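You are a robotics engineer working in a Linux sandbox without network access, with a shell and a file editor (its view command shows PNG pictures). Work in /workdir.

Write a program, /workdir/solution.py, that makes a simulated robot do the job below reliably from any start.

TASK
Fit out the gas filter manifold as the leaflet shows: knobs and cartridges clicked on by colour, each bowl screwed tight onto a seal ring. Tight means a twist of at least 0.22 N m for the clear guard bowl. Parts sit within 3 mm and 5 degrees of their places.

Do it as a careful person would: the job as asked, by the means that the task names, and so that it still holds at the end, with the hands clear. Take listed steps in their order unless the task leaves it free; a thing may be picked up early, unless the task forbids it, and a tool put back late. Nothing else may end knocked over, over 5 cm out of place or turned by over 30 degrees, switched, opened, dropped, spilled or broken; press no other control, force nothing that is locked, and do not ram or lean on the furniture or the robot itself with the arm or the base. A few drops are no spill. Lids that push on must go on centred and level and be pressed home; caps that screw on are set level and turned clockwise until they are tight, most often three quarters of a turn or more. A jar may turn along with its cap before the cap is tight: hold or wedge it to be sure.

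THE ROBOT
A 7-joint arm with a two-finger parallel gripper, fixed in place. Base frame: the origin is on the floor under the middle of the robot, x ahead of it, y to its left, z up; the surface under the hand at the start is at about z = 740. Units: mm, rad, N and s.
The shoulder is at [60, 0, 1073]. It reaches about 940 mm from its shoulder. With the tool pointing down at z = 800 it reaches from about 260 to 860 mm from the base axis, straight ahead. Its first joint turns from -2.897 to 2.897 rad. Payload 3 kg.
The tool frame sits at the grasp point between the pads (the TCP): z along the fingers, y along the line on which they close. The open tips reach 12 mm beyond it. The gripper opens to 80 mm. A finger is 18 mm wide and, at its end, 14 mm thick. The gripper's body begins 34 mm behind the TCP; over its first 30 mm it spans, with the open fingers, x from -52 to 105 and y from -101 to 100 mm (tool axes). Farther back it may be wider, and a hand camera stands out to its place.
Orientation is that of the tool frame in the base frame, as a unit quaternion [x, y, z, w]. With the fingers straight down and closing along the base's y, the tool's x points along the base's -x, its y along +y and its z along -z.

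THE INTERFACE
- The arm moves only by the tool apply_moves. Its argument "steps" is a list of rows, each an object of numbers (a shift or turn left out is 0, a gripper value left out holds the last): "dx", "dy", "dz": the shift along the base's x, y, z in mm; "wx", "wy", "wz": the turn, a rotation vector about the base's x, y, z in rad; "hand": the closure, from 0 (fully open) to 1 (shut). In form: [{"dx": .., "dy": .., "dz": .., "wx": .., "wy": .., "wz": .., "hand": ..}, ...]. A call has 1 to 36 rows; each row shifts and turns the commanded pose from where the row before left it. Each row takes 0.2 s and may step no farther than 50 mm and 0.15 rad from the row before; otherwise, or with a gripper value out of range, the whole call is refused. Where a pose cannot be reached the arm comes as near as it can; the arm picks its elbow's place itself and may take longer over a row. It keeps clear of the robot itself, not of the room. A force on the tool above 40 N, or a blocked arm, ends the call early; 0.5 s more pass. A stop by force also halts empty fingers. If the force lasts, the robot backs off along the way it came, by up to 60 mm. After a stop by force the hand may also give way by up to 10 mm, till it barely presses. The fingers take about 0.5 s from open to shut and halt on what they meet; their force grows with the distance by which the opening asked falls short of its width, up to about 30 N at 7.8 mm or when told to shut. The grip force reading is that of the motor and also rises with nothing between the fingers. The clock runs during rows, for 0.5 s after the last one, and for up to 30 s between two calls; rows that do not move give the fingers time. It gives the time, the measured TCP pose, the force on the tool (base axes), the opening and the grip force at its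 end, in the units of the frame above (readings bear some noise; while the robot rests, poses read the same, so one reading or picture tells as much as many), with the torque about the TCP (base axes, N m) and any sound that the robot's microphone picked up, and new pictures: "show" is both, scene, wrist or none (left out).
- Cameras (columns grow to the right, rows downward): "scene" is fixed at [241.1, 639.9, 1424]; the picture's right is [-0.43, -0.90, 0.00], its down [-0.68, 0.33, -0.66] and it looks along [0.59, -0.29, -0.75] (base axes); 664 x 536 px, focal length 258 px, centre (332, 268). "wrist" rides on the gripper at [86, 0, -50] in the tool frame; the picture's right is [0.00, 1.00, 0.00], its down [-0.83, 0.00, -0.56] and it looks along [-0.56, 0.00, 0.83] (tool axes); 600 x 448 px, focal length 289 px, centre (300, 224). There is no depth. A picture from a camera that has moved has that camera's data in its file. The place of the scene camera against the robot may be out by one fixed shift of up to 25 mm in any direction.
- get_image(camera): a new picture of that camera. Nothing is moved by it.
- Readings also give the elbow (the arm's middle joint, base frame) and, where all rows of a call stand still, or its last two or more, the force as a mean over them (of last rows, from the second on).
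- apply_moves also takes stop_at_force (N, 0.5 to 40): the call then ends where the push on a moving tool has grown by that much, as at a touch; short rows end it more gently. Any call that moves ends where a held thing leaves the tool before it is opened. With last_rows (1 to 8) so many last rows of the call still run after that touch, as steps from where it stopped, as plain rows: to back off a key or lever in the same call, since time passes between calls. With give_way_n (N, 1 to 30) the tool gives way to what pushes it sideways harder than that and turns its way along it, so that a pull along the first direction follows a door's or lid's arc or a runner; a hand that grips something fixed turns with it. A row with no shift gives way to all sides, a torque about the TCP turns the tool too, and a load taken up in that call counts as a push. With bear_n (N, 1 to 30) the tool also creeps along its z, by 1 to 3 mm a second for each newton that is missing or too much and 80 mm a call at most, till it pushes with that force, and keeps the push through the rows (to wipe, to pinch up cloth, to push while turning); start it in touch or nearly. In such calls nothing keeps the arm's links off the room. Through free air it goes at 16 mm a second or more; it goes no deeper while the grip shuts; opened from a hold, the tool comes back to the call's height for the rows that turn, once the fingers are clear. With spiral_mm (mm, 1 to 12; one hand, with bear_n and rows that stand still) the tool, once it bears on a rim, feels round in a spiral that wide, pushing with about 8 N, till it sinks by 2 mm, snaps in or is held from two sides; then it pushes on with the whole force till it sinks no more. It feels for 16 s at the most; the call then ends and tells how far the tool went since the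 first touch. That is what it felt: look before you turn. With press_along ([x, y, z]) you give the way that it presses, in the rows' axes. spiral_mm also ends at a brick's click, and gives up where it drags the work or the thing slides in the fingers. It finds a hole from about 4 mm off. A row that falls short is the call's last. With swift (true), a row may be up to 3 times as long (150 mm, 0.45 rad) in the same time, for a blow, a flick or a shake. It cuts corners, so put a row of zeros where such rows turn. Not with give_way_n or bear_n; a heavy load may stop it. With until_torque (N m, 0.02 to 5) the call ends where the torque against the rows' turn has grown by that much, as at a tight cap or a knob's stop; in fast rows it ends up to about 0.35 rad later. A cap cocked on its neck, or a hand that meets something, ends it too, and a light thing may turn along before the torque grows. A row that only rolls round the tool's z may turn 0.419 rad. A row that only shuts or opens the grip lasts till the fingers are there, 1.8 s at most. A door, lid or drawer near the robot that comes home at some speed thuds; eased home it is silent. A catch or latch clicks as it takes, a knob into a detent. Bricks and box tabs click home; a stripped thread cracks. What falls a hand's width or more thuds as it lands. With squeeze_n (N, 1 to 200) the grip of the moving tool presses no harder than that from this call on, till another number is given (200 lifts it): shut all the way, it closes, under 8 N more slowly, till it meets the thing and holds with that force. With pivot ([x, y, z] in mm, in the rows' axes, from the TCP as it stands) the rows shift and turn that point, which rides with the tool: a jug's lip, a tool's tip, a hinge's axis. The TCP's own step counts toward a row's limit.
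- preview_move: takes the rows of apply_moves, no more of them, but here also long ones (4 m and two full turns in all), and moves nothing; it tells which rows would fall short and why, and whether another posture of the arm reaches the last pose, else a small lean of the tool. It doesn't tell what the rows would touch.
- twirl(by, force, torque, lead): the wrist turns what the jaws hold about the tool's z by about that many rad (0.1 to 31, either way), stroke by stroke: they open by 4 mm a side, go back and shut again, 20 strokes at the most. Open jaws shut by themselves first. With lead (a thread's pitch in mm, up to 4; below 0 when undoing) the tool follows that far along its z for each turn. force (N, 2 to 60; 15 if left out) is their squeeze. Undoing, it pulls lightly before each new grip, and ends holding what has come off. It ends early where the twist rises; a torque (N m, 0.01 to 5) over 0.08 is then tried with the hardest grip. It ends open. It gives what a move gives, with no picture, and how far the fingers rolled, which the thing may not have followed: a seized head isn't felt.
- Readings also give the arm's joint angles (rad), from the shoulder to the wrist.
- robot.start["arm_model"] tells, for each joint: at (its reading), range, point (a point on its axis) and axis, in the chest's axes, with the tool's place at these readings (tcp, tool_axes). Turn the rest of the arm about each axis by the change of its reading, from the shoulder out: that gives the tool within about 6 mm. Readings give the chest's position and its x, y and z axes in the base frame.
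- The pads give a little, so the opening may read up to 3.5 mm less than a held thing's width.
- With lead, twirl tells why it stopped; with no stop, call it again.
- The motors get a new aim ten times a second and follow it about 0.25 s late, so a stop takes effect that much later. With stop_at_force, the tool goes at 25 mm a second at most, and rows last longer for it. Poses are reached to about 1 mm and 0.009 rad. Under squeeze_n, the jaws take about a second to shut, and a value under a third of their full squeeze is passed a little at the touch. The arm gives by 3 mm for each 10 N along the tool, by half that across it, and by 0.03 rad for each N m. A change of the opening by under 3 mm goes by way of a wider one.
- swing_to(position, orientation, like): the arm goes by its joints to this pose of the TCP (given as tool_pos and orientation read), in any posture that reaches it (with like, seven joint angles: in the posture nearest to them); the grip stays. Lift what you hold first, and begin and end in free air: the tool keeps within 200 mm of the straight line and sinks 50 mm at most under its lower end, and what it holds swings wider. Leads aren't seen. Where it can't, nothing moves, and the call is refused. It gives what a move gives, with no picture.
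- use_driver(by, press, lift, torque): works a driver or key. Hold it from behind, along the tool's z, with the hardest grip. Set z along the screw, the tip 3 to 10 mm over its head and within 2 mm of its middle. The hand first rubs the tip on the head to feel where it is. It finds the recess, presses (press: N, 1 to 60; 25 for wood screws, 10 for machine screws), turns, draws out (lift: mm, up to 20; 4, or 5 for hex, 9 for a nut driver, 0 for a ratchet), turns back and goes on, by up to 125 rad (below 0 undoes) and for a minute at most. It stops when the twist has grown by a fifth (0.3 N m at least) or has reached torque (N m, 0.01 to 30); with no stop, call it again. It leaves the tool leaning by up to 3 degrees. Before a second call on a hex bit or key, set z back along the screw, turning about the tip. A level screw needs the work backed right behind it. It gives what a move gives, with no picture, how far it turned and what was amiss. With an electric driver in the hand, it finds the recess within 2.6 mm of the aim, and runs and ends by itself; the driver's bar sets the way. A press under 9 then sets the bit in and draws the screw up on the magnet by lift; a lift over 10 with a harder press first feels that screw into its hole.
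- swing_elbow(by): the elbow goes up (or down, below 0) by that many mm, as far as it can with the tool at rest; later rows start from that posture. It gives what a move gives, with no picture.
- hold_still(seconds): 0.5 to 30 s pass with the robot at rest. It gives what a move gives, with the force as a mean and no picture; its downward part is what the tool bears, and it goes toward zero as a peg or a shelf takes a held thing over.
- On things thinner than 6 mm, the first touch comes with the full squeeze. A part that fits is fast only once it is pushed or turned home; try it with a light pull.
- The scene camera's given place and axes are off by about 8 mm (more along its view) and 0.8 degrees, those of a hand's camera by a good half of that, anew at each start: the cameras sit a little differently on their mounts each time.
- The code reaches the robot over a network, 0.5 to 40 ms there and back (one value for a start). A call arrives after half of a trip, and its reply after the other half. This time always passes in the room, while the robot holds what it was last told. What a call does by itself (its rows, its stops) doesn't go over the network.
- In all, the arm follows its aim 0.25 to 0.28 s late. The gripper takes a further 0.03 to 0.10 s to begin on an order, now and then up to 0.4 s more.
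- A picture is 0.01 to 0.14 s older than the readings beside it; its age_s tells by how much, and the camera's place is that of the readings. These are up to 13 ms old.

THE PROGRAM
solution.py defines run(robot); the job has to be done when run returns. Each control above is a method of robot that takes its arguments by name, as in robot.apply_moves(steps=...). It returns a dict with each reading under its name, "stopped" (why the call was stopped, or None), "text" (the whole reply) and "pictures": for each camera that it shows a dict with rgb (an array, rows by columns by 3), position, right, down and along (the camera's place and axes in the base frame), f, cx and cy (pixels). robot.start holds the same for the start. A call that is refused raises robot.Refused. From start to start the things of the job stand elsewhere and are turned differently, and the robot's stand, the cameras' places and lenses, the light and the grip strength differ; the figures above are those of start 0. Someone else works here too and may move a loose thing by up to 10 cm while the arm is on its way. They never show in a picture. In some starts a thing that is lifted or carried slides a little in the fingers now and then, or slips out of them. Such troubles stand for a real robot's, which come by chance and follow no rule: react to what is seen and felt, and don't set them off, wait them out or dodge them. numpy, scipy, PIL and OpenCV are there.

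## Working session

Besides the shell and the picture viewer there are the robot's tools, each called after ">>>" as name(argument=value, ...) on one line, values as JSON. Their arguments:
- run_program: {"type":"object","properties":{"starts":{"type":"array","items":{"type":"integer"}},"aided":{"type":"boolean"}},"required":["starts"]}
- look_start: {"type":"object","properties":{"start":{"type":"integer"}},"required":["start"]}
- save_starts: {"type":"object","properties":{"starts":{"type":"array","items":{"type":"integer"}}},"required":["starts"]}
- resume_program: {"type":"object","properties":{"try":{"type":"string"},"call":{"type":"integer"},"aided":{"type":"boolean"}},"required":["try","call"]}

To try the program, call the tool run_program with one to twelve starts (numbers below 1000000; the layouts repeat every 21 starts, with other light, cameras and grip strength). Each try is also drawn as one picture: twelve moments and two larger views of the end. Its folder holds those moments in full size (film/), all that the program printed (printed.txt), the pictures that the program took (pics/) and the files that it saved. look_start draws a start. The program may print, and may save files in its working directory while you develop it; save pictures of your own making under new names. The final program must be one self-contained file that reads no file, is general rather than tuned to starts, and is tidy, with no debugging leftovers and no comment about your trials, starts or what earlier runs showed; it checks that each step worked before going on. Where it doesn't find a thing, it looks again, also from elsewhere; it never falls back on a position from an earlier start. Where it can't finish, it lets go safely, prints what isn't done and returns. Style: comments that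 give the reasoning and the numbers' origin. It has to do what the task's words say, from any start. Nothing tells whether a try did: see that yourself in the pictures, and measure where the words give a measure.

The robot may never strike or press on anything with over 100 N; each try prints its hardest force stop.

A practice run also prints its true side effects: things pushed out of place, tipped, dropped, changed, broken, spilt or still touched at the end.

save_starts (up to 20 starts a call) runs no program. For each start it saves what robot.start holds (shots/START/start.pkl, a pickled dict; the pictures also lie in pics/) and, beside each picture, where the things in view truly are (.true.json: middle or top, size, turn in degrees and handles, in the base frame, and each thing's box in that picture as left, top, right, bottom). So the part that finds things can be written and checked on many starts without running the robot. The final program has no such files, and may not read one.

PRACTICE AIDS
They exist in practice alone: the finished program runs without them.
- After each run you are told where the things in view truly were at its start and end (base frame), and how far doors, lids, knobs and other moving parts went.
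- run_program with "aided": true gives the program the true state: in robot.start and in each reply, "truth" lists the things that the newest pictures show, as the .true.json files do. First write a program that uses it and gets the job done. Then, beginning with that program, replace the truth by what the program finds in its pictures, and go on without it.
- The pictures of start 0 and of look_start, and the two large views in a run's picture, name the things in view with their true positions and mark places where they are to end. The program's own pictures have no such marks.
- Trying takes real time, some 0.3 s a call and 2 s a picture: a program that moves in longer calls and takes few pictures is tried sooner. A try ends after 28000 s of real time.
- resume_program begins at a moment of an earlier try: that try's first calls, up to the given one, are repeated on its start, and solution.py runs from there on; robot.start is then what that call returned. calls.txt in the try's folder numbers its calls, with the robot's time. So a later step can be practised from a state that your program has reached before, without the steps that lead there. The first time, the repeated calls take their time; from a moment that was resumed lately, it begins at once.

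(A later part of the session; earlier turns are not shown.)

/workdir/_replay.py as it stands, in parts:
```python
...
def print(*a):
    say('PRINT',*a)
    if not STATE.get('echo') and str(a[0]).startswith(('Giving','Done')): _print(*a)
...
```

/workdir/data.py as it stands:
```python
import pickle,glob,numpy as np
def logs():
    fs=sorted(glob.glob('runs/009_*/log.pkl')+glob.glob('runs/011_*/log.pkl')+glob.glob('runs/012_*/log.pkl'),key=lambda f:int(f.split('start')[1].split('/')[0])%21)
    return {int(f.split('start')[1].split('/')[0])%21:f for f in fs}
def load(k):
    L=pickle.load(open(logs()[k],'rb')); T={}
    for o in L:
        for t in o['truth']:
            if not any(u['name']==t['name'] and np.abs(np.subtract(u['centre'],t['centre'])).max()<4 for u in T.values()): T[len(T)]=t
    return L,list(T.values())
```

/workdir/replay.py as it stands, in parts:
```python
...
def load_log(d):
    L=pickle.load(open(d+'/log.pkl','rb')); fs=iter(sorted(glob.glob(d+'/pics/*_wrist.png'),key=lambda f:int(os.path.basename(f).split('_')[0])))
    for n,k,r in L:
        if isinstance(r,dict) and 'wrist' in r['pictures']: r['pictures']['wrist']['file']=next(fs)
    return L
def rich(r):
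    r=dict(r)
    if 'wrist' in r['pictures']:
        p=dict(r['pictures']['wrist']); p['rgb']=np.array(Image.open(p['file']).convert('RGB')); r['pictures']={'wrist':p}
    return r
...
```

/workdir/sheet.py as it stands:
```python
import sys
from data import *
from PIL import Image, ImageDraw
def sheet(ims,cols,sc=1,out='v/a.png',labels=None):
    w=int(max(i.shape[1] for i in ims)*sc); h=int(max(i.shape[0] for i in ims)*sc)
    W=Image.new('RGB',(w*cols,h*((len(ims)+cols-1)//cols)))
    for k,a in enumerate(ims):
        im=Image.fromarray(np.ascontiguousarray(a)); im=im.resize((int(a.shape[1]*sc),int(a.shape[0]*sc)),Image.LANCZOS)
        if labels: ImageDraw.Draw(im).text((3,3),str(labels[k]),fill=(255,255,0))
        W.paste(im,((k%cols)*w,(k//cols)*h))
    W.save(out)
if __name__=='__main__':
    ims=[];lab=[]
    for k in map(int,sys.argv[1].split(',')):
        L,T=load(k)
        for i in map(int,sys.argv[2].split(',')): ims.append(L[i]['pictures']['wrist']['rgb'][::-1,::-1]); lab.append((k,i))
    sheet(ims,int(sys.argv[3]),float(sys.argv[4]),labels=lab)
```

>>> run_program(starts=[133,158,160,161,162,163,164,165,166,167,168,169])

```text
start 133: the program ran to its end; ended at 1142 s after 517 calls; force stops 0; side effects: none; picture: runs/031_start133/film.png
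truly, at the start (base frame, mm): black seal ring middle [527.0, 577.0, 760.0], turned -94.0 degrees; black seal ring middle [522.0, 503.0, 760.0], turned -94.0 degrees; black seal ring middle [518.0, 429.0, 760.0], turned -94.0 degrees; blue valve knob middle [446.0, -91.0, 748.0], turned 105.0 degrees; blue oil cartridge middle [603.0, -73.0, 797.0], turned 134.0 degrees; clear guard bowl middle [697.0, 638.0, 799.0], turned -115.0 degrees; orange valve knob middle [476.0, -25.0, 754.0], turned -162.0 degrees; orange water cartridge middle [616.0, -206.0, 797.0], turned -33.0 degrees; clear guard bowl middle [694.0, 568.0, 799.0], turned 99.0 degrees; green valve knob middle [462.0, -202.0, 748.0], turned 67.0 degrees; green oxygen cartridge middle [603.0, 3.0, 797.0], turned -66.0 degrees; clear guard bowl middle [670.0, 437.0, 799.0], turned -173.0 degrees; cartridge board middle [570.0, -100.0, 749.0], turned -90.0 degrees; filter manifold middle [610.0, 210.0, 764.0], turned -90.0 degrees
truly, at the end (base frame, mm): blue valve knob middle [575.0, 299.0, 781.0], turned 149.0 degrees; blue oil cartridge middle [636.0, 298.0, 825.0], turned 177.0 degrees; clear guard bowl middle [636.0, 298.0, 829.0], turned 92.0 degrees; orange valve knob middle [574.0, 211.0, 781.0], turned -47.0 degrees; orange water cartridge middle [635.0, 210.0, 826.0], turned -5.0 degrees; clear guard bowl middle [635.0, 210.0, 829.0], turned 121.0 degrees; green valve knob middle [572.0, 123.0, 781.0], turned -175.0 degrees; green oxygen cartridge middle [634.0, 122.0, 826.0], turned -52.0 degrees; clear guard bowl middle [633.0, 122.0, 829.0], turned 146.0 degrees; filter manifold middle [610.0, 211.0, 764.0], turned -91.0 degrees; gas filter leaflet middle [887.0, 18.0, 873.0], turned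 -89.0 degrees; cartridge board middle [570.0, -100.0, 749.0], turned -90.0 degrees; bowl board middle [560.0, 501.0, 751.0], turned -94.0 degrees
Done: all knobs, rings, cartridges and bowls are fitted.

start 158: the program ran to its end; ended at 1393 s after 624 calls; force stops 0; side effects: none; picture: runs/031_start158/film.png
truly, at the start (base frame, mm): black seal ring middle [528.0, 536.0, 760.0], turned -91.0 degrees; black seal ring middle [527.0, 462.0, 760.0], turned -91.0 degrees; black seal ring middle [526.0, 388.0, 760.0], turned -91.0 degrees; blue valve knob middle [468.0, -140.0, 752.0], turned -95.0 degrees; blue oil cartridge middle [580.0, -161.0, 797.0], turned 25.0 degrees; clear guard bowl middle [604.0, 641.0, 762.0], turned -178.0 degrees; orange valve knob middle [553.0, -84.0, 758.0], turned -122.0 degrees; orange water cartridge middle [585.0, -281.0, 787.0], turned -87.0 degrees; clear guard bowl middle [620.0, 437.0, 809.0], turned -7.0 degrees; green valve knob middle [483.0, -284.0, 748.0], turned -162.0 degrees; green oxygen cartridge middle [683.0, -84.0, 787.0], turned 143.0 degrees; clear guard bowl middle [711.0, 404.0, 799.0], turned -60.0 degrees; filter manifold middle [610.0, 160.0, 764.0], turned -90.0 degrees; cartridge board middle [570.0, -150.0, 749.0], turned -90.0 degrees; gas filter leaflet middle [867.0, -65.0, 873.0], turned -103.0 degrees
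truly, at the end (base frame, mm): blue valve knob middle [575.0, 249.0, 781.0], turned -74.0 degrees; blue oil cartridge middle [636.0, 249.0, 826.0], turned 69.0 degrees; clear guard bowl middle [636.0, 248.0, 829.0], turned -160.0 degrees; orange valve knob middle [574.0, 161.0, 781.0], turned 163.0 degrees; orange water cartridge middle [636.0, 161.0, 826.0], turned -42.0 degrees; clear guard bowl middle [635.0, 72.0, 829.0], turned -66.0 degrees; green valve knob middle [574.0, 73.0, 781.0], turned 153.0 degrees; green oxygen cartridge middle [635.0, 72.0, 826.0], turned 157.0 degrees; clear guard bowl middle [635.0, 160.0, 829.0], turned -95.0 degrees; filter manifold middle [610.0, 161.0, 764.0], turned -91.0 degrees; gas filter leaflet middle [867.0, -65.0, 873.0], turned -103.0 degrees; cartridge board middle [570.0, -150.0, 749.0], turned -90.0 degrees; bowl board middle [565.0, 462.0, 751.0], turned -91.0 degrees
Done: all knobs, rings, cartridges and bowls are fitted.

start 160: the program ran to its end; ended at 1169 s after 502 calls; force stops 0; side effects: none; picture: runs/031_start160/film.png
truly, at the start (base frame, mm): blue valve knob middle [483.0, -23.0, 758.0], turned 111.0 degrees; blue oil cartridge middle [586.0, -23.0, 797.0], turned 134.0 degrees; clear guard bowl middle [533.0, 718.0, 799.0], turned -167.0 degrees; orange valve knob middle [391.0, 36.0, 748.0], turned 98.0 degrees; orange water cartridge middle [608.0, -216.0, 753.0], turned -176.0 degrees; clear guard bowl middle [626.0, 558.0, 799.0], turned 107.0 degrees; green valve knob middle [530.0, -169.0, 753.0], turned 173.0 degrees; green oxygen cartridge middle [534.0, 55.0, 797.0], turned 77.0 degrees; clear guard bowl middle [541.0, 513.0, 809.0], turned 12.0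 degrees; cartridge board middle [522.0, -48.0, 749.0], turned -87.0 degrees
truly, at the end (base frame, mm): blue valve knob middle [526.0, 348.0, 781.0], turned 155.0 degrees; blue oil cartridge middle [588.0, 347.0, 826.0], turned 163.0 degrees; clear guard bowl middle [587.0, 347.0, 829.0], turned -107.0 degrees; orange valve knob middle [525.0, 260.0, 781.0], turned 128.0 degrees; orange water cartridge middle [586.0, 259.0, 826.0], turned -4.0 degrees; clear guard bowl middle [586.0, 259.0, 829.0], turned 99.0 degrees; green valve knob middle [523.0, 172.0, 781.0], turned 120.0 degrees; green oxygen cartridge middle [584.0, 171.0, 825.0], turned 91.0 degrees; clear guard bowl middle [584.0, 171.0, 829.0], turned -49.0 degrees; filter manifold middle [561.0, 259.0, 764.0], turned -91.0 degrees; cartridge board middle [522.0, -48.0, 749.0], turned -87.0 degrees; gas filter leaflet middle [941.0, 39.0, 873.0], turned -80.0 degrees; bowl board middle [520.0, 581.0, 751.0], turned -98.0 degrees
Done: all knobs, rings, cartridges and bowls are fitted.

start 161: the program ran to its end; ended at 1515 s after 927 calls; force stops 0; side effects: none; picture: runs/031_start161/film.png
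truly, at the start (base frame, mm): black seal ring middle [68.0, 666.0, 760.0], turned -44.0 degrees; black seal ring middle [121.0, 614.0, 760.0], turned -44.0 degrees; black seal ring middle [174.0, 562.0, 760.0], turned -44.0 degrees; blue valve knob middle [567.0, 195.0, 758.0], turned 107.0 degrees; blue oil cartridge middle [648.0, 311.0, 787.0], turned -13.0 degrees; clear guard bowl middle [158.0, 820.0, 799.0], turned 9.0 degrees; orange valve knob middle [478.0, 171.0, 748.0], turned -26.0 degrees; orange water cartridge middle [700.0, 174.0, 797.0], turned -60.0 degrees; clear guard bowl middle [230.0, 720.0, 799.0], turned -67.0 degrees; green valve knob middle [569.0, 107.0, 758.0], turned -155.0 degrees; green oxygen cartridge middle [535.0, 279.0, 797.0], turned -86.0 degrees; clear guard bowl middle [228.0, 609.0, 809.0], turned -172.0 degrees; bowl board middle [147.0, 641.0, 751.0], turned -44.0 degrees; filter manifold middle [389.0, 474.0, 764.0], turned -45.0 degrees
truly, at the end (base frame, mm): black seal ring middle [406.0, 491.0, 768.0], turned -90.0 degrees; black seal ring middle [468.0, 429.0, 768.0], turned -1.0 degrees; black seal ring middle [344.0, 553.0, 768.0], turned -45.0 degrees; blue valve knob middle [301.0, 510.0, 781.0], turned 137.0 degrees; blue oil cartridge middle [344.0, 554.0, 826.0], turned 17.0 degrees; clear guard bowl middle [158.0, 820.0, 799.0], turned 9.0 degrees; orange valve knob middle [363.0, 448.0, 781.0], turned -12.0 degrees; orange water cartridge middle [406.0, 491.0, 826.0], turned -16.0 degrees; clear guard bowl middle [230.0, 720.0, 799.0], turned -67.0 degrees; green valve knob middle [425.0, 386.0, 781.0], turned -107.0 degrees; green oxygen cartridge middle [554.0, 637.0, 753.0], turned 71.0 degrees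; clear guard bowl middle [218.0, 421.0, 799.0], turned -165.0 degrees; gas filter leaflet middle [801.0, 598.0, 873.0], turned -38.0 degrees; filter manifold middle [389.0, 474.0, 764.0], turned -45.0 degrees; teal t-shirt middle [542.0, 883.0, 794.0]; white laundry tub middle [552.0, 877.0, 777.0], turned -45.0 degrees
Giving up: the tries at the bowls are used up.

start 162: the program ran to its end; ended at 1354 s after 613 calls; force stops 0; side effects: none; picture: runs/031_start162/film.png
truly, at the start (base frame, mm): black seal ring middle [75.0, 715.0, 760.0], turned -44.0 degrees; black seal ring middle [128.0, 663.0, 760.0], turned -44.0 degrees; black seal ring middle [180.0, 611.0, 760.0], turned -44.0 degrees; blue valve knob middle [548.0, 194.0, 754.0], turned -27.0 degrees; blue oil cartridge middle [660.0, 273.0, 797.0], turned -128.0 degrees; clear guard bowl middle [153.0, 857.0, 799.0], turned 162.0 degrees; orange valve knob middle [493.0, 221.0, 752.0], turned -37.0 degrees; orange water cartridge middle [760.0, 183.0, 787.0], turned 64.0 degrees; clear guard bowl middle [265.0, 806.0, 761.0], turned 129.0 degrees; green valve knob middle [663.0, 161.0, 758.0], turned 59.0 degrees; green oxygen cartridge middle [543.0, 335.0, 797.0], turned 46.0 degrees; clear guard bowl middle [254.0, 642.0, 809.0], turned 121.0 degrees
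truly, at the end (base frame, mm): blue valve knob middle [337.0, 548.0, 781.0], turned 19.0 degrees; blue oil cartridge middle [381.0, 590.0, 826.0], turned -98.0 degrees; clear guard bowl middle [442.0, 527.0, 829.0], turned -123.0 degrees; orange valve knob middle [399.0, 485.0, 781.0], turned 137.0 degrees; orange water cartridge middle [442.0, 527.0, 826.0], turned 109.0 degrees; clear guard bowl middle [381.0, 590.0, 829.0], turned -6.0 degrees; green valve knob middle [460.0, 422.0, 781.0], turned 89.0 degrees; green oxygen cartridge middle [504.0, 464.0, 826.0], turned 60.0 degrees; clear guard bowl middle [504.0, 464.0, 829.0], turned 85.0 degrees; filter manifold middle [425.0, 510.0, 764.0], turned -46.0 degrees; gas filter leaflet middle [789.0, 541.0, 873.0], turned -37.0 degrees; bowl board middle [154.0, 690.0, 751.0], turned -44.0 degrees
Done: all knobs, rings, cartridges and bowls are fitted.

start 163: the program ran to its end; ended at 1001 s after 425 calls; force stops 0; side effects: none; picture: runs/031_start163/film.png
truly, at the start (base frame, mm): blue valve knob middle [549.0, -56.0, 758.0], turned 78.0 degrees; blue oil cartridge middle [708.0, -90.0, 787.0], turned 52.0 degrees; clear guard bowl middle [716.0, 557.0, 799.0], turned -157.0 degrees; orange valve knob middle [483.0, -2.0, 758.0], turned 131.0 degrees; orange water cartridge middle [688.0, -214.0, 787.0], turned -36.0 degrees; clear guard bowl middle [686.0, 490.0, 799.0], turned -172.0 degrees; green valve knob middle [520.0, -199.0, 758.0], turned 65.0 degrees; green oxygen cartridge middle [701.0, 5.0, 787.0], turned -103.0 degrees; clear guard bowl middle [607.0, 459.0, 809.0], turned -84.0 degrees; cartridge board middle [544.0, -103.0, 749.0], turned -84.0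 degrees; filter manifold middle [610.0, 210.0, 764.0], turned -90.0 degrees
truly, at the end (base frame, mm): blue valve knob middle [575.0, 298.0, 781.0], turned 78.0 degrees; blue oil cartridge middle [637.0, 298.0, 826.0], turned 96.0 degrees; clear guard bowl middle [636.0, 297.0, 829.0], turned -36.0 degrees; orange valve knob middle [574.0, 210.0, 781.0], turned 146.0 degrees; orange water cartridge middle [635.0, 209.0, 826.0], turned -7.0 degrees; clear guard bowl middle [635.0, 209.0, 829.0], turned -165.0 degrees; green valve knob middle [573.0, 122.0, 781.0], turned 95.0 degrees; green oxygen cartridge middle [634.0, 122.0, 826.0], turned -88.0 degrees; clear guard bowl middle [634.0, 121.0, 829.0], turned -143.0 degrees; filter manifold middle [610.0, 210.0, 764.0], turned -91.0 degrees; cartridge board middle [544.0, -103.0, 749.0], turned -84.0 degrees; bowl board middle [553.0, 528.0, 751.0], turned -84.0 degrees; gas filter leaflet middle [991.0, -12.0, 873.0], turned -86.0 degrees
Done: all knobs, rings, cartridges and bowls are fitted.

start 164: the program ran to its end; ended at 1227 s after 558 calls; force stops 0; side effects: none; picture: runs/031_start164/film.png
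truly, at the start (base frame, mm): black seal ring middle [60.0, 691.0, 760.0], turned -43.0 degrees; black seal ring middle [113.0, 640.0, 760.0], turned -43.0 degrees; black seal ring middle [167.0, 590.0, 760.0], turned -43.0 degrees; blue valve knob middle [489.0, 157.0, 748.0], turned -34.0 degrees; blue oil cartridge middle [675.0, 258.0, 797.0], turned 169.0 degrees; clear guard bowl middle [66.0, 784.0, 799.0], turned -77.0 degrees; orange valve knob middle [448.0, 211.0, 748.0], turned 127.0 degrees; orange water cartridge middle [685.0, 187.0, 797.0], turned -154.0 degrees; clear guard bowl middle [214.0, 826.0, 761.0], turned 140.0 degrees; green valve knob middle [661.0, 81.0, 748.0], turned -70.0 degrees; green oxygen cartridge middle [578.0, 286.0, 797.0], turned 143.0 degrees; clear guard bowl middle [259.0, 744.0, 799.0], turned 56.0 degrees; cartridge board middle [590.0, 229.0, 749.0], turned -44.0 degrees; filter manifold middle [389.0, 474.0, 764.0], turned -45.0 degrees
truly, at the end (base frame, mm): blue valve knob middle [302.0, 511.0, 781.0], turned -17.0 degrees; blue oil cartridge middle [345.0, 554.0, 826.0], turned -162.0 degrees; clear guard bowl middle [407.0, 491.0, 829.0], turned -109.0 degrees; orange valve knob middle [363.0, 448.0, 781.0], turned 140.0 degrees; orange water cartridge middle [407.0, 491.0, 826.0], turned -110.0 degrees; clear guard bowl middle [345.0, 554.0, 829.0], turned -85.0 degrees; green valve knob middle [425.0, 386.0, 781.0], turned -166.0 degrees; green oxygen cartridge middle [468.0, 429.0, 826.0], turned 157.0 degrees; clear guard bowl middle [468.0, 428.0, 829.0], turned 14.0 degrees; filter manifold middle [389.0, 474.0, 764.0], turned -46.0 degrees; cartridge board middle [590.0, 229.0, 749.0], turned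 -44.0 degrees; gas filter leaflet middle [770.0, 541.0, 873.0], turned -44.0 degrees; bowl board middle [139.0, 668.0, 751.0], turned -43.0 degrees
Done: all knobs, rings, cartridges and bowls are fitted.

start 165: the program ran to its end; ended at 1031 s after 443 calls; force stops 0; side effects: none; picture: runs/031_start165/film.png
truly, at the start (base frame, mm): black seal ring middle [482.0, 644.0, 760.0], turned -90.0 degrees; black seal ring middle [482.0, 570.0, 760.0], turned -90.0 degrees; black seal ring middle [482.0, 496.0, 760.0], turned -90.0 degrees; blue valve knob middle [453.0, -42.0, 758.0], turned -80.0 degrees; blue oil cartridge middle [536.0, -28.0, 797.0], turned -80.0 degrees; clear guard bowl middle [651.0, 692.0, 799.0], turned -128.0 degrees; orange valve knob middle [439.0, 2.0, 758.0], turned 155.0 degrees; orange water cartridge middle [659.0, -72.0, 787.0], turned 144.0 degrees; clear guard bowl middle [632.0, 617.0, 799.0], turned 58.0 degrees; green valve knob middle [544.0, -190.0, 748.0], turned 106.0 degrees; green oxygen cartridge middle [659.0, -14.0, 787.0], turned -5.0 degrees; clear guard bowl middle [658.0, 489.0, 799.0], turned 94.0 degrees; filter manifold middle [560.0, 260.0, 764.0], turned -90.0 degrees; bowl board middle [520.0, 570.0, 751.0], turned -90.0 degrees; cartridge board middle [491.0, -35.0, 749.0], turned -80.0 degrees
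truly, at the end (base frame, mm): blue valve knob middle [524.0, 348.0, 781.0], turned 84.0 degrees; blue oil cartridge middle [586.0, 348.0, 826.0], turned -50.0 degrees; clear guard bowl middle [585.0, 348.0, 829.0], turned 66.0 degrees; orange valve knob middle [524.0, 260.0, 781.0], turned -131.0 degrees; orange water cartridge middle [585.0, 260.0, 826.0], turned 174.0 degrees; clear guard bowl middle [585.0, 260.0, 829.0], turned -17.0 degrees; green valve knob middle [524.0, 172.0, 781.0], turned 136.0 degrees; green oxygen cartridge middle [585.0, 172.0, 826.0], turned 54.0 degrees; clear guard bowl middle [585.0, 172.0, 829.0], turned 47.0 degrees; filter manifold middle [560.0, 260.0, 764.0], turned -90.0 degrees; cartridge board middle [491.0, -35.0, 749.0], turned -80.0 degrees; gas filter leaflet middle [891.0, 24.0, 873.0], turned -84.0 degrees; bowl board middle [520.0, 570.0, 751.0], turned -90.0 degrees
Done: all knobs, rings, cartridges and bowls are fitted.

start 166: the program ran to its end; ended at 1340 s after 614 calls; force stops 0; side effects: none; picture: runs/031_start166/film.png
truly, at the start (base frame, mm): black seal ring middle [40.0, 707.0, 760.0], turned -44.0 degrees; black seal ring middle [93.0, 655.0, 760.0], turned -44.0 degrees; blue valve knob middle [482.0, 312.0, 758.0], turned 10.0 degrees; blue oil cartridge middle [597.0, 361.0, 753.0], turned 133.0 degrees; clear guard bowl middle [146.0, 844.0, 799.0], turned -172.0 degrees; orange valve knob middle [394.0, 294.0, 758.0], turned -15.0 degrees; orange water cartridge middle [667.0, 231.0, 787.0], turned 46.0 degrees; clear guard bowl middle [90.0, 745.0, 809.0], turned 139.0 degrees; green valve knob middle [480.0, 193.0, 758.0], turned 115.0 degrees; green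 oxygen cartridge middle [554.0, 433.0, 787.0], turned -123.0 degrees; clear guard bowl middle [250.0, 778.0, 761.0], turned -47.0 degrees; filter manifold middle [318.0, 544.0, 764.0], turned -45.0 degrees; bowl board middle [67.0, 734.0, 751.0], turned -44.0 degrees
truly, at the end (base frame, mm): blue valve knob middle [230.0, 582.0, 781.0], turned 54.0 degrees; blue oil cartridge middle [273.0, 625.0, 826.0], turned -73.0 degrees; clear guard bowl middle [335.0, 562.0, 829.0], turned 173.0 degrees; orange valve knob middle [292.0, 519.0, 781.0], turned -1.0 degrees; orange water cartridge middle [335.0, 562.0, 826.0], turned 91.0 degrees; clear guard bowl middle [397.0, 499.0, 829.0], turned 94.0 degrees; green valve knob middle [354.0, 456.0, 781.0], turned 159.0 degrees; green oxygen cartridge middle [397.0, 499.0, 826.0], turned -109.0 degrees; clear guard bowl middle [273.0, 624.0, 829.0], turned 134.0 degrees; filter manifold middle [317.0, 544.0, 764.0], turned -45.0 degrees; cartridge board middle [491.0, 270.0, 749.0], turned -50.0 degrees; gas filter leaflet middle [715.0, 670.0, 873.0], turned -42.0 degrees; bowl board middle [67.0, 734.0, 751.0], turned -45.0 degrees
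truly, parts that move: white sample mailer right front ear turns from 90 (shut) to 0 (open) degrees: -0 at the start, -0 to -0 on the way, -0 at the end; white sample mailer front wall turns from 90 (shut) to 0 (open) degrees: 0 at the start, 0 to 0 on the way, 0 at the end; white sample mailer left front ear turns from 90 (shut) to 0 (open) degrees: -0 at the start, -0 to -0 on the way, -0 at the end
Done: all knobs, rings, cartridges and bowls are fitted.

start 167: the program ran to its end; ended at 1227 s after 560 calls; force stops 0; side effects: none; picture: runs/031_start167/film.png
truly, at the start (base frame, mm): black seal ring middle [504.0, 605.0, 760.0], turned -79.0 degrees; black seal ring middle [518.0, 533.0, 760.0], turned -79.0 degrees; black seal ring middle [532.0, 460.0, 760.0], turned -79.0 degrees; blue valve knob middle [593.0, -77.0, 758.0], turned 66.0 degrees; blue oil cartridge middle [686.0, -71.0, 787.0], turned 149.0 degrees; clear guard bowl middle [708.0, 615.0, 799.0], turned -44.0 degrees; orange valve knob middle [552.0, -30.0, 758.0], turned 56.0 degrees; orange water cartridge middle [692.0, -140.0, 787.0], turned -166.0 degrees; clear guard bowl middle [588.0, 527.0, 809.0], turned 162.0 degrees; green valve knob middle [583.0, -242.0, 748.0], turned 109.0 degrees; green oxygen cartridge middle [669.0, -5.0, 787.0], turned -6.0 degrees; clear guard bowl middle [712.0, 398.0, 799.0], turned -178.0 degrees; filter manifold middle [610.0, 210.0, 764.0], turned -90.0 degrees
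truly, at the end (base frame, mm): blue valve knob middle [574.0, 298.0, 781.0], turned 111.0 degrees; blue oil cartridge middle [636.0, 297.0, 826.0], turned 178.0 degrees; clear guard bowl middle [635.0, 297.0, 829.0], turned -98.0 degrees; orange valve knob middle [574.0, 210.0, 781.0], turned 71.0 degrees; orange water cartridge middle [635.0, 209.0, 826.0], turned -137.0 degrees; clear guard bowl middle [634.0, 121.0, 829.0], turned 105.0 degrees; green valve knob middle [573.0, 122.0, 781.0], turned -162.0 degrees; green oxygen cartridge middle [635.0, 121.0, 826.0], turned 23.0 degrees; clear guard bowl middle [635.0, 209.0, 829.0], turned -142.0 degrees; filter manifold middle [610.0, 209.0, 764.0], turned -90.0 degrees; gas filter leaflet middle [867.0, -3.0, 873.0], turned -101.0 degrees; cartridge board middle [566.0, -96.0, 749.0], turned -92.0 degrees
Done: all knobs, rings, cartridges and bowls are fitted.

start 168: the program ran to its end; ended at 1285 s after 589 calls; force stops 0; side effects: none; picture: runs/031_start168/film.png
truly, at the start (base frame, mm): black seal ring middle [533.0, 642.0, 760.0], turned -89.0 degrees; black seal ring middle [535.0, 568.0, 760.0], turned -89.0 degrees; black seal ring middle [537.0, 494.0, 760.0], turned -89.0 degrees; blue valve knob middle [567.0, -37.0, 758.0], turned -105.0 degrees; blue oil cartridge middle [702.0, -105.0, 787.0], turned -155.0 degrees; clear guard bowl middle [607.0, 707.0, 799.0], turned 143.0 degrees; orange valve knob middle [532.0, 24.0, 758.0], turned -90.0 degrees; orange water cartridge middle [647.0, -175.0, 787.0], turned -163.0 degrees; clear guard bowl middle [650.0, 626.0, 809.0], turned -49.0 degrees; green valve knob middle [552.0, -199.0, 748.0], turned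 -78.0 degrees; green oxygen cartridge middle [720.0, 1.0, 753.0], turned 84.0 degrees; clear guard bowl middle [599.0, 388.0, 786.0], turned 174.0 degrees; cartridge board middle [570.0, -50.0, 749.0], turned -90.0 degrees; filter manifold middle [610.0, 260.0, 764.0], turned -90.0 degrees; gas filter leaflet middle [885.0, 63.0, 873.0], turned -100.0 degrees
truly, at the end (base frame, mm): blue valve knob middle [573.0, 348.0, 781.0], turned -75.0 degrees; blue oil cartridge middle [634.0, 349.0, 826.0], turned -112.0 degrees; clear guard bowl middle [634.0, 260.0, 829.0], turned 45.0 degrees; orange valve knob middle [573.0, 260.0, 781.0], turned -75.0 degrees; orange water cartridge middle [635.0, 261.0, 826.0], turned -118.0 degrees; clear guard bowl middle [634.0, 172.0, 829.0], turned -35.0 degrees; green valve knob middle [573.0, 172.0, 781.0], turned -123.0 degrees; green oxygen cartridge middle [634.0, 173.0, 826.0], turned -160.0 degrees; clear guard bowl middle [634.0, 348.0, 829.0], turned -11.0 degrees; filter manifold middle [609.0, 260.0, 764.0], turned -90.0 degrees; gas filter leaflet middle [885.0, 63.0, 873.0], turned -100.0 degrees; cartridge board middle [570.0, -50.0, 749.0], turned -90.0 degrees; bowl board middle [573.0, 569.0, 751.0], turned -89.0 degrees
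Done: all knobs, rings, cartridges and bowls are fitted.

start 169: the program ran to its end; ended at 986 s after 425 calls; force stops 0; side effects: none; picture: runs/031_start169/film.png
truly, at the start (base frame, mm): black seal ring middle [470.0, 592.0, 760.0], turned -93.0 degrees; black seal ring middle [466.0, 518.0, 760.0], turned -93.0 degrees; black seal ring middle [462.0, 444.0, 760.0], turned -93.0 degrees; blue valve knob middle [482.0, -100.0, 758.0], turned -90.0 degrees; blue oil cartridge middle [528.0, -75.0, 797.0], turned 35.0 degrees; clear guard bowl middle [545.0, 571.0, 809.0], turned 23.0 degrees; orange valve knob middle [478.0, 4.0, 758.0], turned 25.0 degrees; orange water cartridge middle [528.0, -246.0, 787.0], turned 114.0 degrees; clear guard bowl middle [635.0, 466.0, 799.0], turned 5.0 degrees; green valve knob middle [440.0, -156.0, 758.0], turned -173.0 degrees; green oxygen cartridge middle [665.0, -58.0, 787.0], turned -44.0 degrees; clear guard bowl middle [545.0, 440.0, 809.0], turned -93.0 degrees; filter manifold middle [560.0, 210.0, 764.0], turned -90.0 degrees; cartridge board middle [520.0, -100.0, 749.0], turned -90.0 degrees
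truly, at the end (base frame, mm): blue valve knob middle [524.0, 297.0, 781.0], turned -60.0 degrees; blue oil cartridge middle [585.0, 297.0, 826.0], turned 80.0 degrees; clear guard bowl middle [585.0, 297.0, 829.0], turned 29.0 degrees; orange valve knob middle [524.0, 209.0, 781.0], turned 40.0 degrees; orange water cartridge middle [585.0, 209.0, 826.0], turned 159.0 degrees; clear guard bowl middle [585.0, 209.0, 829.0], turned -22.0 degrees; green valve knob middle [524.0, 121.0, 781.0], turned -172.0 degrees; green oxygen cartridge middle [585.0, 121.0, 826.0], turned -28.0 degrees; clear guard bowl middle [585.0, 121.0, 829.0], turned -148.0 degrees; filter manifold middle [560.0, 209.0, 764.0], turned -90.0 degrees; cartridge board middle [520.0, -100.0, 749.0], turned -90.0 degrees; gas filter leaflet middle [910.0, 14.0, 873.0], turned -79.0 degrees; bowl board middle [504.0, 516.0, 751.0], turned -93.0 degrees
Done: all knobs, rings, cartridges and bowls are fitted.
```

```bash
cd /workdir; grep -v "  like \|  flip\|manifold moved" runs/031_start161/notes.txt | cut -c1-190 | sed -n '60,260p'
```

```text
[ 198    345]   insert miss [0.7, -0.1, -0.2]
[ 202    356] stop apply_moves stopped in row 7: the force on the tool changed by as much as was aske [1.1, -1.0, 0.8] z 778.30
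[ 202    356]   above 1.60 tips -0.14
[ 205    359] SEATED ring
[ 205    359] PICK bowl [-21.0, 208.0, 69.0] slant 0 [0.0, 0.0, 110.0] R631 out0.0 sd0.0 roll0.0
[ 217    380]  gripped w 40.50 grip [0.5, -0.0, 110.3]
[ 217    380] GOAL stand [-152.0, 80.0, 59.0] 0
[ 220    388]   held bowl w 40.50 slide 0.00
[ 222    391]   held bowl w 40.50 slide 0.00
[ 223    395] stop apply_moves stopped in row 13: the force on the tool changed by as much as was ask [0.0, 0.0, 1.2] z 850.30
[ 225    397] PICK ring [-92.0, 213.0, 20.0] slant 0 [0.0, 0.0, 10.3] R573 out0.0 sd0.0 roll-0.1
[ 236    416]  gripped w 41.60 grip [0.1, 0.0, 10.1]
[ 236    416] GOAL seat [25.0, 88.0, 28.0] 0
[ 239    422]   held ring w 41.60 slide 0.00
[ 241    425]   held ring w 41.60 slide 0.00
[ 243    428]   insert miss [0.2, 0.2, 0.0]
[ 247    438] stop apply_moves stopped in row 7: the force on the tool changed by as much as was aske [0.0, -0.1, 0.8] z 778.40
[ 247    438]   above 2.30 tips 0.06
[ 250    442] SEATED ring
[ 263    458] INSPECT knob 4 True [0.35, 0.66, 0.41]
[ 263    458] INSPECT knob 4 True [0.33, 0.64, 0.39]
[ 263    458] INSPECT knob 4 True [0.34, 0.66, 0.39]
[ 263    458] INSPECT ring 4 True []
[ 263    458] INSPECT ring 4 True []
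[ 263    458] INSPECT ring 4 True []
[ 263    458] PICK green cartridge [-31.0, -242.0, 57.0] slant 0 [0.0, 0.0, 85.0] R551 out0.0 sd0.0 roll-0.0
[ 274    478]  gripped w 25.40 grip [0.1, -0.0, 85.0]
[ 274    478] GOAL seat [25.0, -88.0, 85.0] 0
[ 278    485]   held green cartridge w 25.40 slide 0.00
[ 280    488]   held green cartridge w 25.40 slide 0.00
[ 286    494]   insert miss [-0.2, -1.0, 0.3]
[ 287    501] heard snap
[ 287    501] stop apply_moves stopped in row 29: the force on the tool changed by as much as was ask [-1.6, -0.8, 1.1] z 863.00
[ 287    501]   above 0.00 tips 72.62
[ 289    504] SEATED green cartridge
[ 289    504] PICK orange cartridge [11.0, -433.0, 57.0] slant 0 [0.0, 0.0, 85.0] R662 out0.0 sd0.0 roll-0.0
[ 294    513] swing
[ 304    528]  gripped w 24.90 grip [0.5, -0.0, 85.3]
[ 304    528] GOAL seat [25.0, -0.0, 85.0] 0
[ 308    539]   held orange cartridge w 24.90 slide 0.00
[ 310    542]   held orange cartridge w 24.90 slide 0.00
[ 314    547]   insert miss [-0.3, 0.1, -0.2]
[ 315    553] heard snap
[ 315    553] stop apply_moves stopped in row 28: the force on the tool changed by as much as was ask [0.0, 0.2, 2.4] z 863.20
[ 315    553]   above -0.10 tips 72.77
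[ 317    556] SEATED orange cartridge
[ 317    556] PICK blue cartridge [72.0, -299.0, 47.0] slant 0 [0.0, 0.0, 85.0] R665 out0.0 sd0.0 roll0.0
[ 328    574]  gripped w 25.60 grip [0.6, 0.0, 85.8]
[ 328    574] GOAL seat [25.0, 88.0, 85.0] 0
[ 331    584]   held blue cartridge w 25.60 slide 0.00
[ 333    587]   held blue cartridge w 25.60 slide 0.00
[ 335    590]   insert miss [0.2, -0.0, 0.0]
[ 336    596] heard snap
[ 336    596] stop apply_moves stopped in row 31: the force on the tool changed by as much as was ask [0.0, -1.7, 0.4] z 863.60
[ 336    596]   above -0.20 tips 73.18
[ 338    599] SEATED blue cartridge
[ 351    615] swing
[ 353    616] INSPECT knob 4 True [0.35, 0.64, 0.4]
[ 353    616] INSPECT knob 4 True [0.35, 0.64, 0.35]
[ 353    616] INSPECT knob 4 True [0.36, 0.66, 0.38]
[ 353    616] INSPECT cartridge 4 True [0.49, 0.73, 0.48]
[ 353    616] INSPECT cartridge 4 True [0.38, 0.75, 0.47]
[ 353    616] INSPECT cartridge 4 True [0.44, 0.75, 0.46]
[ 353    616] PICK bowl [-152.0, 82.0, 59.0] slant 0 [0.0, 0.0, 110.0] R456 out0.0 sd0.0 roll0.1
[ 363    634]  gripped w 40.40 grip [0.2, 0.0, 110.0]
[ 363    634] GOAL seat [25.0, -88.0, 89.0] 0
[ 366    642]   held bowl w 40.00 slide -14.00
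[ 367    646] heard pop
[ 367    646] stop apply_moves stopped in row 14: the force on the tool changed by as much as was ask [-1.5, 0.2, 0.2] z 942.70
[ 368    648] HUNT [25.0, -88.0, 223.0] []
[ 372    655]   held bowl w 40.00 slide 0.00
[ 375    661]   held bowl w 40.00 slide 0.00
[ 378    666]   held bowl w 40.00 slide 0.00
[ 381    672]   held bowl w 40.00 slide 0.00
[ 381    672]  found bowl [14.0, -131.0, 207.0] True missing 0
[ 381    672] PRINT Trying again: the hand touched something on its way down.
[ 381    672] GOAL seat [25.0, -88.0, 89.0] 0
[ 384    679]   held bowl w 40.00 slide 0.00
[ 385    683] stop apply_moves stopped in row 16: the force on the tool changed by as much as was ask [0.2, -0.3, 0.1] z 945.40
[ 386    685] HUNT [24.0, -89.0, 226.0] []
[ 390    691]   held bowl w 40.00 slide 0.00
[ 393    697]   held bowl w 39.80 slide 0.00
[ 396    702]   held bowl w 39.80 slide 0.00
[ 399    708]   held bowl w 39.80 slide 0.00
[ 399    708]  found bowl [13.0, -132.0, 207.0] True missing 0
[ 399    708] PRINT Trying again: the hand touched something on its way down.
[ 399    708] GOAL stand [-153.0, 81.0, 59.0] 0
[ 402    717]   held bowl w 39.80 slide 0.00
[ 404    720]   held bowl w 39.80 slide 0.00
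[ 405    724] stop apply_moves stopped in row 12: the force on the tool changed by as much as was ask [0.0, 0.4, -0.3] z 867.10
[ 407    726] HUNT [-153.0, 80.0, 59.0] ['bowl']
[ 419    740]  found bowl [-159.0, 82.0, 59.0] True missing 0
[ 431    758] INSPECT knob 4 True [0.38, 0.66, 0.38]
[ 431    758] INSPECT knob 4 True [0.38, 0.65, 0.36]
[ 431    758] INSPECT knob 4 True [0.38, 0.66, 0.4]
[ 431    758] INSPECT cartridge 4 False [0.02, 0.02, 0.02]
[ 431    758] HUNT [25.0, -88.0, 85.0] ['green cartridge']
[ 443    775]  found green cartridge [233.0, -1.0, 14.0] False missing 0
[ 443    775] PRINT Trying again: the green cartridge does not sit right.
[ 455    793] INSPECT knob 4 True [0.38, 0.66, 0.4]
[ 455    793] INSPECT knob 4 True [0.37, 0.64, 0.39]
[ 455    793] INSPECT knob 4 True [0.36, 0.65, 0.39]
[ 455    793] INSPECT ring 4 True []
[ 455    793] INSPECT cartridge 4 True [0.35, 0.76, 0.46]
[ 455    793] INSPECT cartridge 4 True [0.44, 0.74, 0.45]
[ 455    793] HUNT [233.0, -0.0, 14.0] ['green cartridge']
[ 467    810]  found green cartridge [233.0, 1.0, 12.0] False missing 0
[ 467    810] HUNT [233.0, 1.0, 12.0] ['green cartridge']
[ 479    829]  found green cartridge [233.0, 1.0, 13.0] False missing 0
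[ 479    829] PRINT Trying again: no cartridge can be gripped.
[ 491    846] INSPECT knob 4 True [0.35, 0.65, 0.42]
[ 491    846] INSPECT knob 4 True [0.35, 0.64, 0.38]
[ 491    846] INSPECT knob 4 True [0.35, 0.65, 0.41]
[ 491    846] INSPECT ring 4 True []
[ 491    846] INSPECT cartridge 4 True [0.35, 0.72, 0.5]
[ 491    846] INSPECT cartridge 4 True [0.42, 0.74, 0.45]
[ 491    846] HUNT [233.0, 1.0, 13.0] ['green cartridge']
[ 503    865]  found green cartridge [233.0, 1.0, 13.0] False missing 0
[ 503    865] PRINT Trying again: no cartridge can be gripped.
[ 515    883] INSPECT knob 4 True [0.38, 0.65, 0.41]
[ 515    883] INSPECT knob 4 True [0.36, 0.64, 0.37]
[ 515    883] INSPECT knob 4 True [0.36, 0.65, 0.41]
[ 515    883] INSPECT ring 4 True []
[ 515    883] INSPECT cartridge 4 True [0.34, 0.74, 0.46]
[ 515    883] INSPECT cartridge 4 True [0.43, 0.74, 0.45]
[ 515    883] HUNT [232.0, 1.0, 13.0] ['green cartridge']
[ 527    902]  found green cartridge [232.0, 1.0, 13.0] False missing 0
[ 527    902] PRINT Trying again: no cartridge can be gripped.
[ 531    911] swing
[ 542    923] INSPECT knob 4 True [0.38, 0.66, 0.41]
[ 542    923] INSPECT knob 4 True [0.36, 0.64, 0.38]
[ 542    923] INSPECT knob 4 True [0.35, 0.65, 0.41]
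[ 542    923] INSPECT ring 4 True []
[ 542    923] INSPECT cartridge 4 True [0.34, 0.74, 0.46]
[ 542    923] INSPECT cartridge 4 True [0.41, 0.72, 0.46]
[ 542    923] HUNT [232.0, 1.0, 13.0] ['green cartridge']
[ 554    944]  found green cartridge [232.0, 1.0, 13.0] False missing 0
[ 554    944] PRINT Trying again: no cartridge can be gripped.
[ 566    962] INSPECT knob 4 True [0.38, 0.65, 0.4]
[ 566    962] INSPECT knob 4 True [0.37, 0.65, 0.38]
[ 566    962] INSPECT knob 4 True [0.35, 0.65, 0.39]
[ 566    962] INSPECT ring 4 True []
[ 566    962] INSPECT cartridge 4 True [0.34, 0.74, 0.46]
[ 566    962] INSPECT cartridge 4 True [0.43, 0.74, 0.45]
[ 566    962] HUNT [233.0, 1.0, 13.0] ['green cartridge']
[ 578    982]  found green cartridge [233.0, 1.0, 13.0] False missing 0
[ 578    982] PRINT Trying again: no cartridge can be gripped.
[ 590   1000] INSPECT knob 4 True [0.37, 0.66, 0.39]
[ 590   1000] INSPECT knob 4 True [0.37, 0.65, 0.37]
[ 590   1000] INSPECT knob 4 True [0.36, 0.65, 0.39]
[ 590   1000] INSPECT ring 4 True []
[ 590   1000] INSPECT cartridge 4 True [0.35, 0.76, 0.45]
[ 590   1000] INSPECT cartridge 4 True [0.44, 0.74, 0.44]
[ 590   1000] HUNT [232.0, 1.0, 13.0] ['green cartridge']
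[ 602   1019]  found green cartridge [232.0, 1.0, 13.0] False missing 0
[ 602   1019] PRINT Trying again: no cartridge can be gripped.
[ 614   1037] INSPECT knob 4 True [0.38, 0.66, 0.41]
[ 614   1037] INSPECT knob 4 True [0.35, 0.64, 0.38]
[ 614   1037] INSPECT knob 4 True [0.35, 0.65, 0.4]
[ 614   1037] INSPECT ring 4 True []
[ 614   1037] INSPECT cartridge 4 True [0.33, 0.74, 0.47]
[ 614   1037] INSPECT cartridge 4 True [0.42, 0.74, 0.46]
[ 614   1037] HUNT [232.0, 1.0, 13.0] ['green cartridge']
[ 618   1048] swing
[ 629   1059]  found green cartridge [232.0, 1.0, 13.0] False missing 0
[ 629   1059] PRINT Trying again: no cartridge can be gripped.
[ 641   1077] INSPECT knob 4 True [0.36, 0.66, 0.39]
[ 641   1077] INSPECT knob 4 True [0.37, 0.64, 0.37]
[ 641   1077] INSPECT knob 4 True [0.37, 0.65, 0.4]
[ 641   1077] INSPECT ring 4 True []
[ 641   1077] INSPECT cartridge 4 True [0.34, 0.73, 0.45]
[ 641   1077] INSPECT cartridge 4 True [0.42, 0.73, 0.45]
[ 641   1077] HUNT [233.0, 1.0, 13.0] ['green cartridge']
[ 653   1097]  found green cartridge [232.0, 1.0, 13.0] False missing 0
[ 653   1097] PRINT Trying again: no cartridge can be gripped.
[ 665   1115] INSPECT knob 4 True [0.39, 0.65, 0.41]
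[ 665   1115] INSPECT knob 4 True [0.36, 0.64, 0.41]
[ 665   1115] INSPECT knob 4 True [0.34, 0.66, 0.4]
[ 665   1115] INSPECT ring 4 True []
[ 665   1115] INSPECT cartridge 4 True [0.36, 0.75, 0.47]
[ 665   1115] INSPECT cartridge 4 True [0.44, 0.74, 0.44]
[ 665   1115] HUNT [232.0, 2.0, 13.0] ['green cartridge']
[ 677   1134]  found green cartridge [232.0, 2.0, 13.0] False missing 0
[ 677   1134] PRINT Trying again: no cartridge can be gripped.
[ 689   1153] INSPECT knob 4 True [0.37, 0.65, 0.41]
[ 689   1153] INSPECT knob 4 True [0.35, 0.64, 0.38]
[ 689   1153] INSPECT knob 4 True [0.35, 0.66, 0.39]
[ 689   1153] INSPECT ring 4 True []
[ 689   1153] INSPECT cartridge 4 True [0.34, 0.75, 0.48]
[ 689   1153] INSPECT cartridge 4 True [0.43, 0.74, 0.45]
[ 689   1153] HUNT [233.0, 1.0, 13.0] ['green cartridge']
[ 701   1172]  found green cartridge [233.0, 1.0, 13.0] False missing 0
[ 701   1172] PRINT Trying again: no cartridge can be gripped.
[ 713   1190] INSPECT knob 4 True [0.38, 0.65, 0.41]
[ 713   1190] INSPECT knob 4 True [0.35, 0.64, 0.38]
[ 713   1190] INSPECT knob 4 True [0.36, 0.66, 0.39]
[ 713   1190] INSPECT ring 4 True []
[ 713   1190] INSPECT cartridge 4 True [0.34, 0.75, 0.46]
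[ 713   1190] INSPECT cartridge 4 True [0.43, 0.74, 0.45]
[ 713   1190] HUNT [232.0, 1.0, 13.0] ['green cartridge']
[ 725   1210]  found green cartridge [232.0, 2.0, 13.0] False missing 0
```

View /workdir/runs/031_start161/film.png

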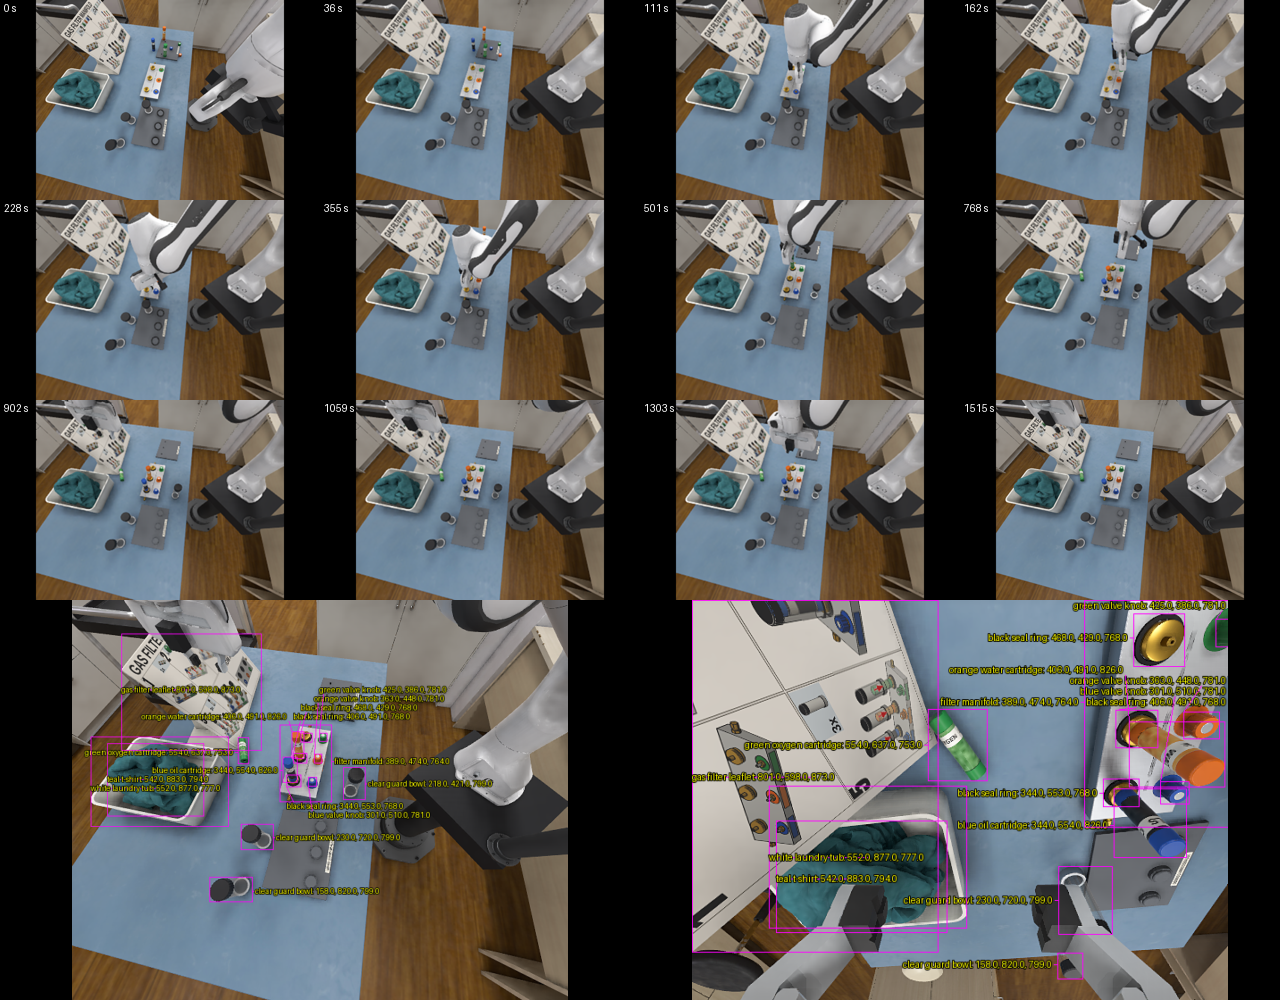

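```bash
cd /workdir && cat > t_161.py <<'E'
from lib import *
from replay import load_log, rich
L=load_log('runs/031_start161')
for n in range(362,406):
    name,k,r=L[n]
    if isinstance(r,dict) and 'tool_pos' in r: print(n,name,len(k.get('steps',[])),r['t'],r['tool_pos'],r['contact_force'],r['ft_torque'],r['gripper_width'],r.get('heard'),'PIC' if r['pictures'] else '')
ns=[366,372,375,378,384,390,393,402]
ims=[rich(L[n][2])['pictures']['wrist']['rgb'][::-1,::-1][:448,100:500] for n in ns]
cv2.imwrite('/tmp/l.png',np.concatenate([np.concatenate(ims[i:i+4],1) for i in (0,4)])[...,::-1])
E
python3 t_161.py
```

```text
362 apply_moves 1 631.5 [221.9, 426.5, 850.0] [0.3, -0.3, 0.0] [-0.01, -0.01, 0.02] 40.4 None 
363 apply_moves 8 633.6 [221.8, 426.1, 864.6] [-0.8, 0.4, -0.2] [-0.04, -0.03, 0.01] 40.4 None 
365 apply_moves 29 641.3 [467.5, 428.7, 997.5] [-1.9, 0.4, 0.3] [-0.03, 0.28, 0.02] 40.0 None 
366 apply_moves 1 642.1 [467.5, 428.7, 997.3] [-2.6, 0.0, 0.3] [0.03, 0.19, -0.01] 40.0 None PIC
367 apply_moves 17 646.1 [468.1, 428.5, 942.7] [-1.5, 0.2, 0.2] [0.0, 0.05, -0.01] 40.0 pop 
368 apply_moves 4 647.5 [468.1, 428.7, 962.8] [-0.2, -1.0, -0.7] [-0.02, -0.03, 0.02] 40.0 None 
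370 apply_moves 4 650.9 [467.5, 428.5, 1011.1] [0.3, 0.2, -0.1] [-0.01, 0.02, -0.03] 40.0 None 
371 apply_moves 14 654.3 [430.5, 449.3, 1011.7] [0.4, 0.2, -0.4] [0.0, -0.05, -0.01] 40.0 None 
372 apply_moves 1 655.1 [430.4, 449.2, 1011.2] [-0.5, 0.0, 0.2] [0.0, 0.05, 0.01] 40.0 None PIC
374 apply_moves 11 660.5 [424.3, 382.8, 1007.5] [-0.4, 0.3, -1.2] [-0.02, 0.03, 0.02] 40.0 None 
375 apply_moves 1 661.3 [424.3, 382.9, 1007.2] [-0.1, 0.1, -1.7] [0.0, -0.04, 0.03] 40.0 None PIC
377 apply_moves 6 665.5 [478.5, 439.4, 1009.9] [0.3, -0.3, -0.7] [-0.02, -0.02, -0.02] 40.0 None 
378 apply_moves 1 666.3 [478.3, 439.5, 1010.2] [0.7, 0.6, -0.4] [0.03, -0.02, 0.01] 40.0 None PIC
380 apply_moves 11 671.7 [489.7, 390.2, 1011.5] [0.3, 1.0, -0.2] [0.0, 0.0, 0.0] 40.0 None 
381 apply_moves 1 672.4 [489.8, 390.3, 1011.5] [-0.1, -0.3, -0.1] [-0.03, -0.02, -0.01] 40.0 None PIC
383 apply_moves 11 678.0 [467.8, 428.8, 1010.5] [-0.4, 1.3, -0.2] [0.01, -0.02, -0.02] 40.0 None 
384 apply_moves 1 678.8 [467.9, 428.7, 1011.0] [-0.7, -0.3, -0.8] [0.04, 0.02, 0.02] 40.0 None PIC
385 apply_moves 20 683.4 [467.5, 428.8, 945.4] [0.2, -0.3, 0.1] [0.01, 0.0, -0.01] 40.0 None 
386 apply_moves 4 684.8 [466.9, 428.1, 965.7] [0.6, -0.2, -0.5] [0.0, 0.01, 0.01] 40.0 None 
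388 apply_moves 4 687.9 [467.5, 429.4, 1010.2] [-0.2, -1.1, -1.0] [-0.02, 0.0, 0.0] 40.0 None 
389 apply_moves 10 690.4 [429.0, 448.4, 1010.1] [-0.9, 0.3, -1.3] [-0.03, -0.05, -0.01] 40.0 None 
390 apply_moves 1 691.3 [429.4, 448.3, 1010.5] [-0.1, -0.7, 0.0] [-0.04, -0.01, -0.01] 40.0 None PIC
392 apply_moves 11 696.5 [422.6, 381.7, 1007.1] [-0.3, -0.1, -0.6] [-0.02, -0.02, 0.03] 39.8 None 
393 apply_moves 1 697.3 [422.4, 382.0, 1006.8] [-0.4, 0.3, -0.3] [-0.03, -0.02, -0.02] 39.8 None PIC
395 apply_moves 6 701.3 [476.7, 438.7, 1011.8] [1.3, 0.8, -0.1] [-0.01, 0.01, -0.02] 39.8 None 
396 apply_moves 1 702.0 [476.5, 438.5, 1010.5] [-0.2, -0.6, -0.7] [-0.01, -0.03, 0.04] 39.8 None PIC
398 apply_moves 11 707.5 [489.3, 389.3, 1011.3] [0.7, -0.6, -0.1] [0.01, 0.0, 0.02] 39.8 None 
399 apply_moves 1 708.2 [489.4, 389.3, 1011.1] [0.0, -0.5, -0.2] [0.0, 0.04, -0.01] 39.8 None PIC
401 apply_moves 23 716.2 [223.1, 425.2, 903.3] [-0.1, -0.4, -1.2] [-0.01, -0.04, 0.02] 39.8 None 
402 apply_moves 1 716.9 [223.5, 425.2, 902.9] [0.6, 0.1, -0.5] [0.0, 0.01, 0.0] 39.8 None PIC
403 apply_moves 5 719.2 [222.9, 425.1, 878.0] [0.2, 0.1, -0.9] [-0.01, -0.05, -0.01] 39.8 None 
404 apply_moves 1 720.0 [222.9, 425.2, 878.2] [-0.3, -0.9, -1.1] [-0.04, -0.03, 0.01] 39.8 None PIC
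405 apply_moves 24 723.6 [223.1, 425.8, 867.1] [0.0, 0.4, -0.3] [0.01, -0.03, 0.0] 39.8 None 
```

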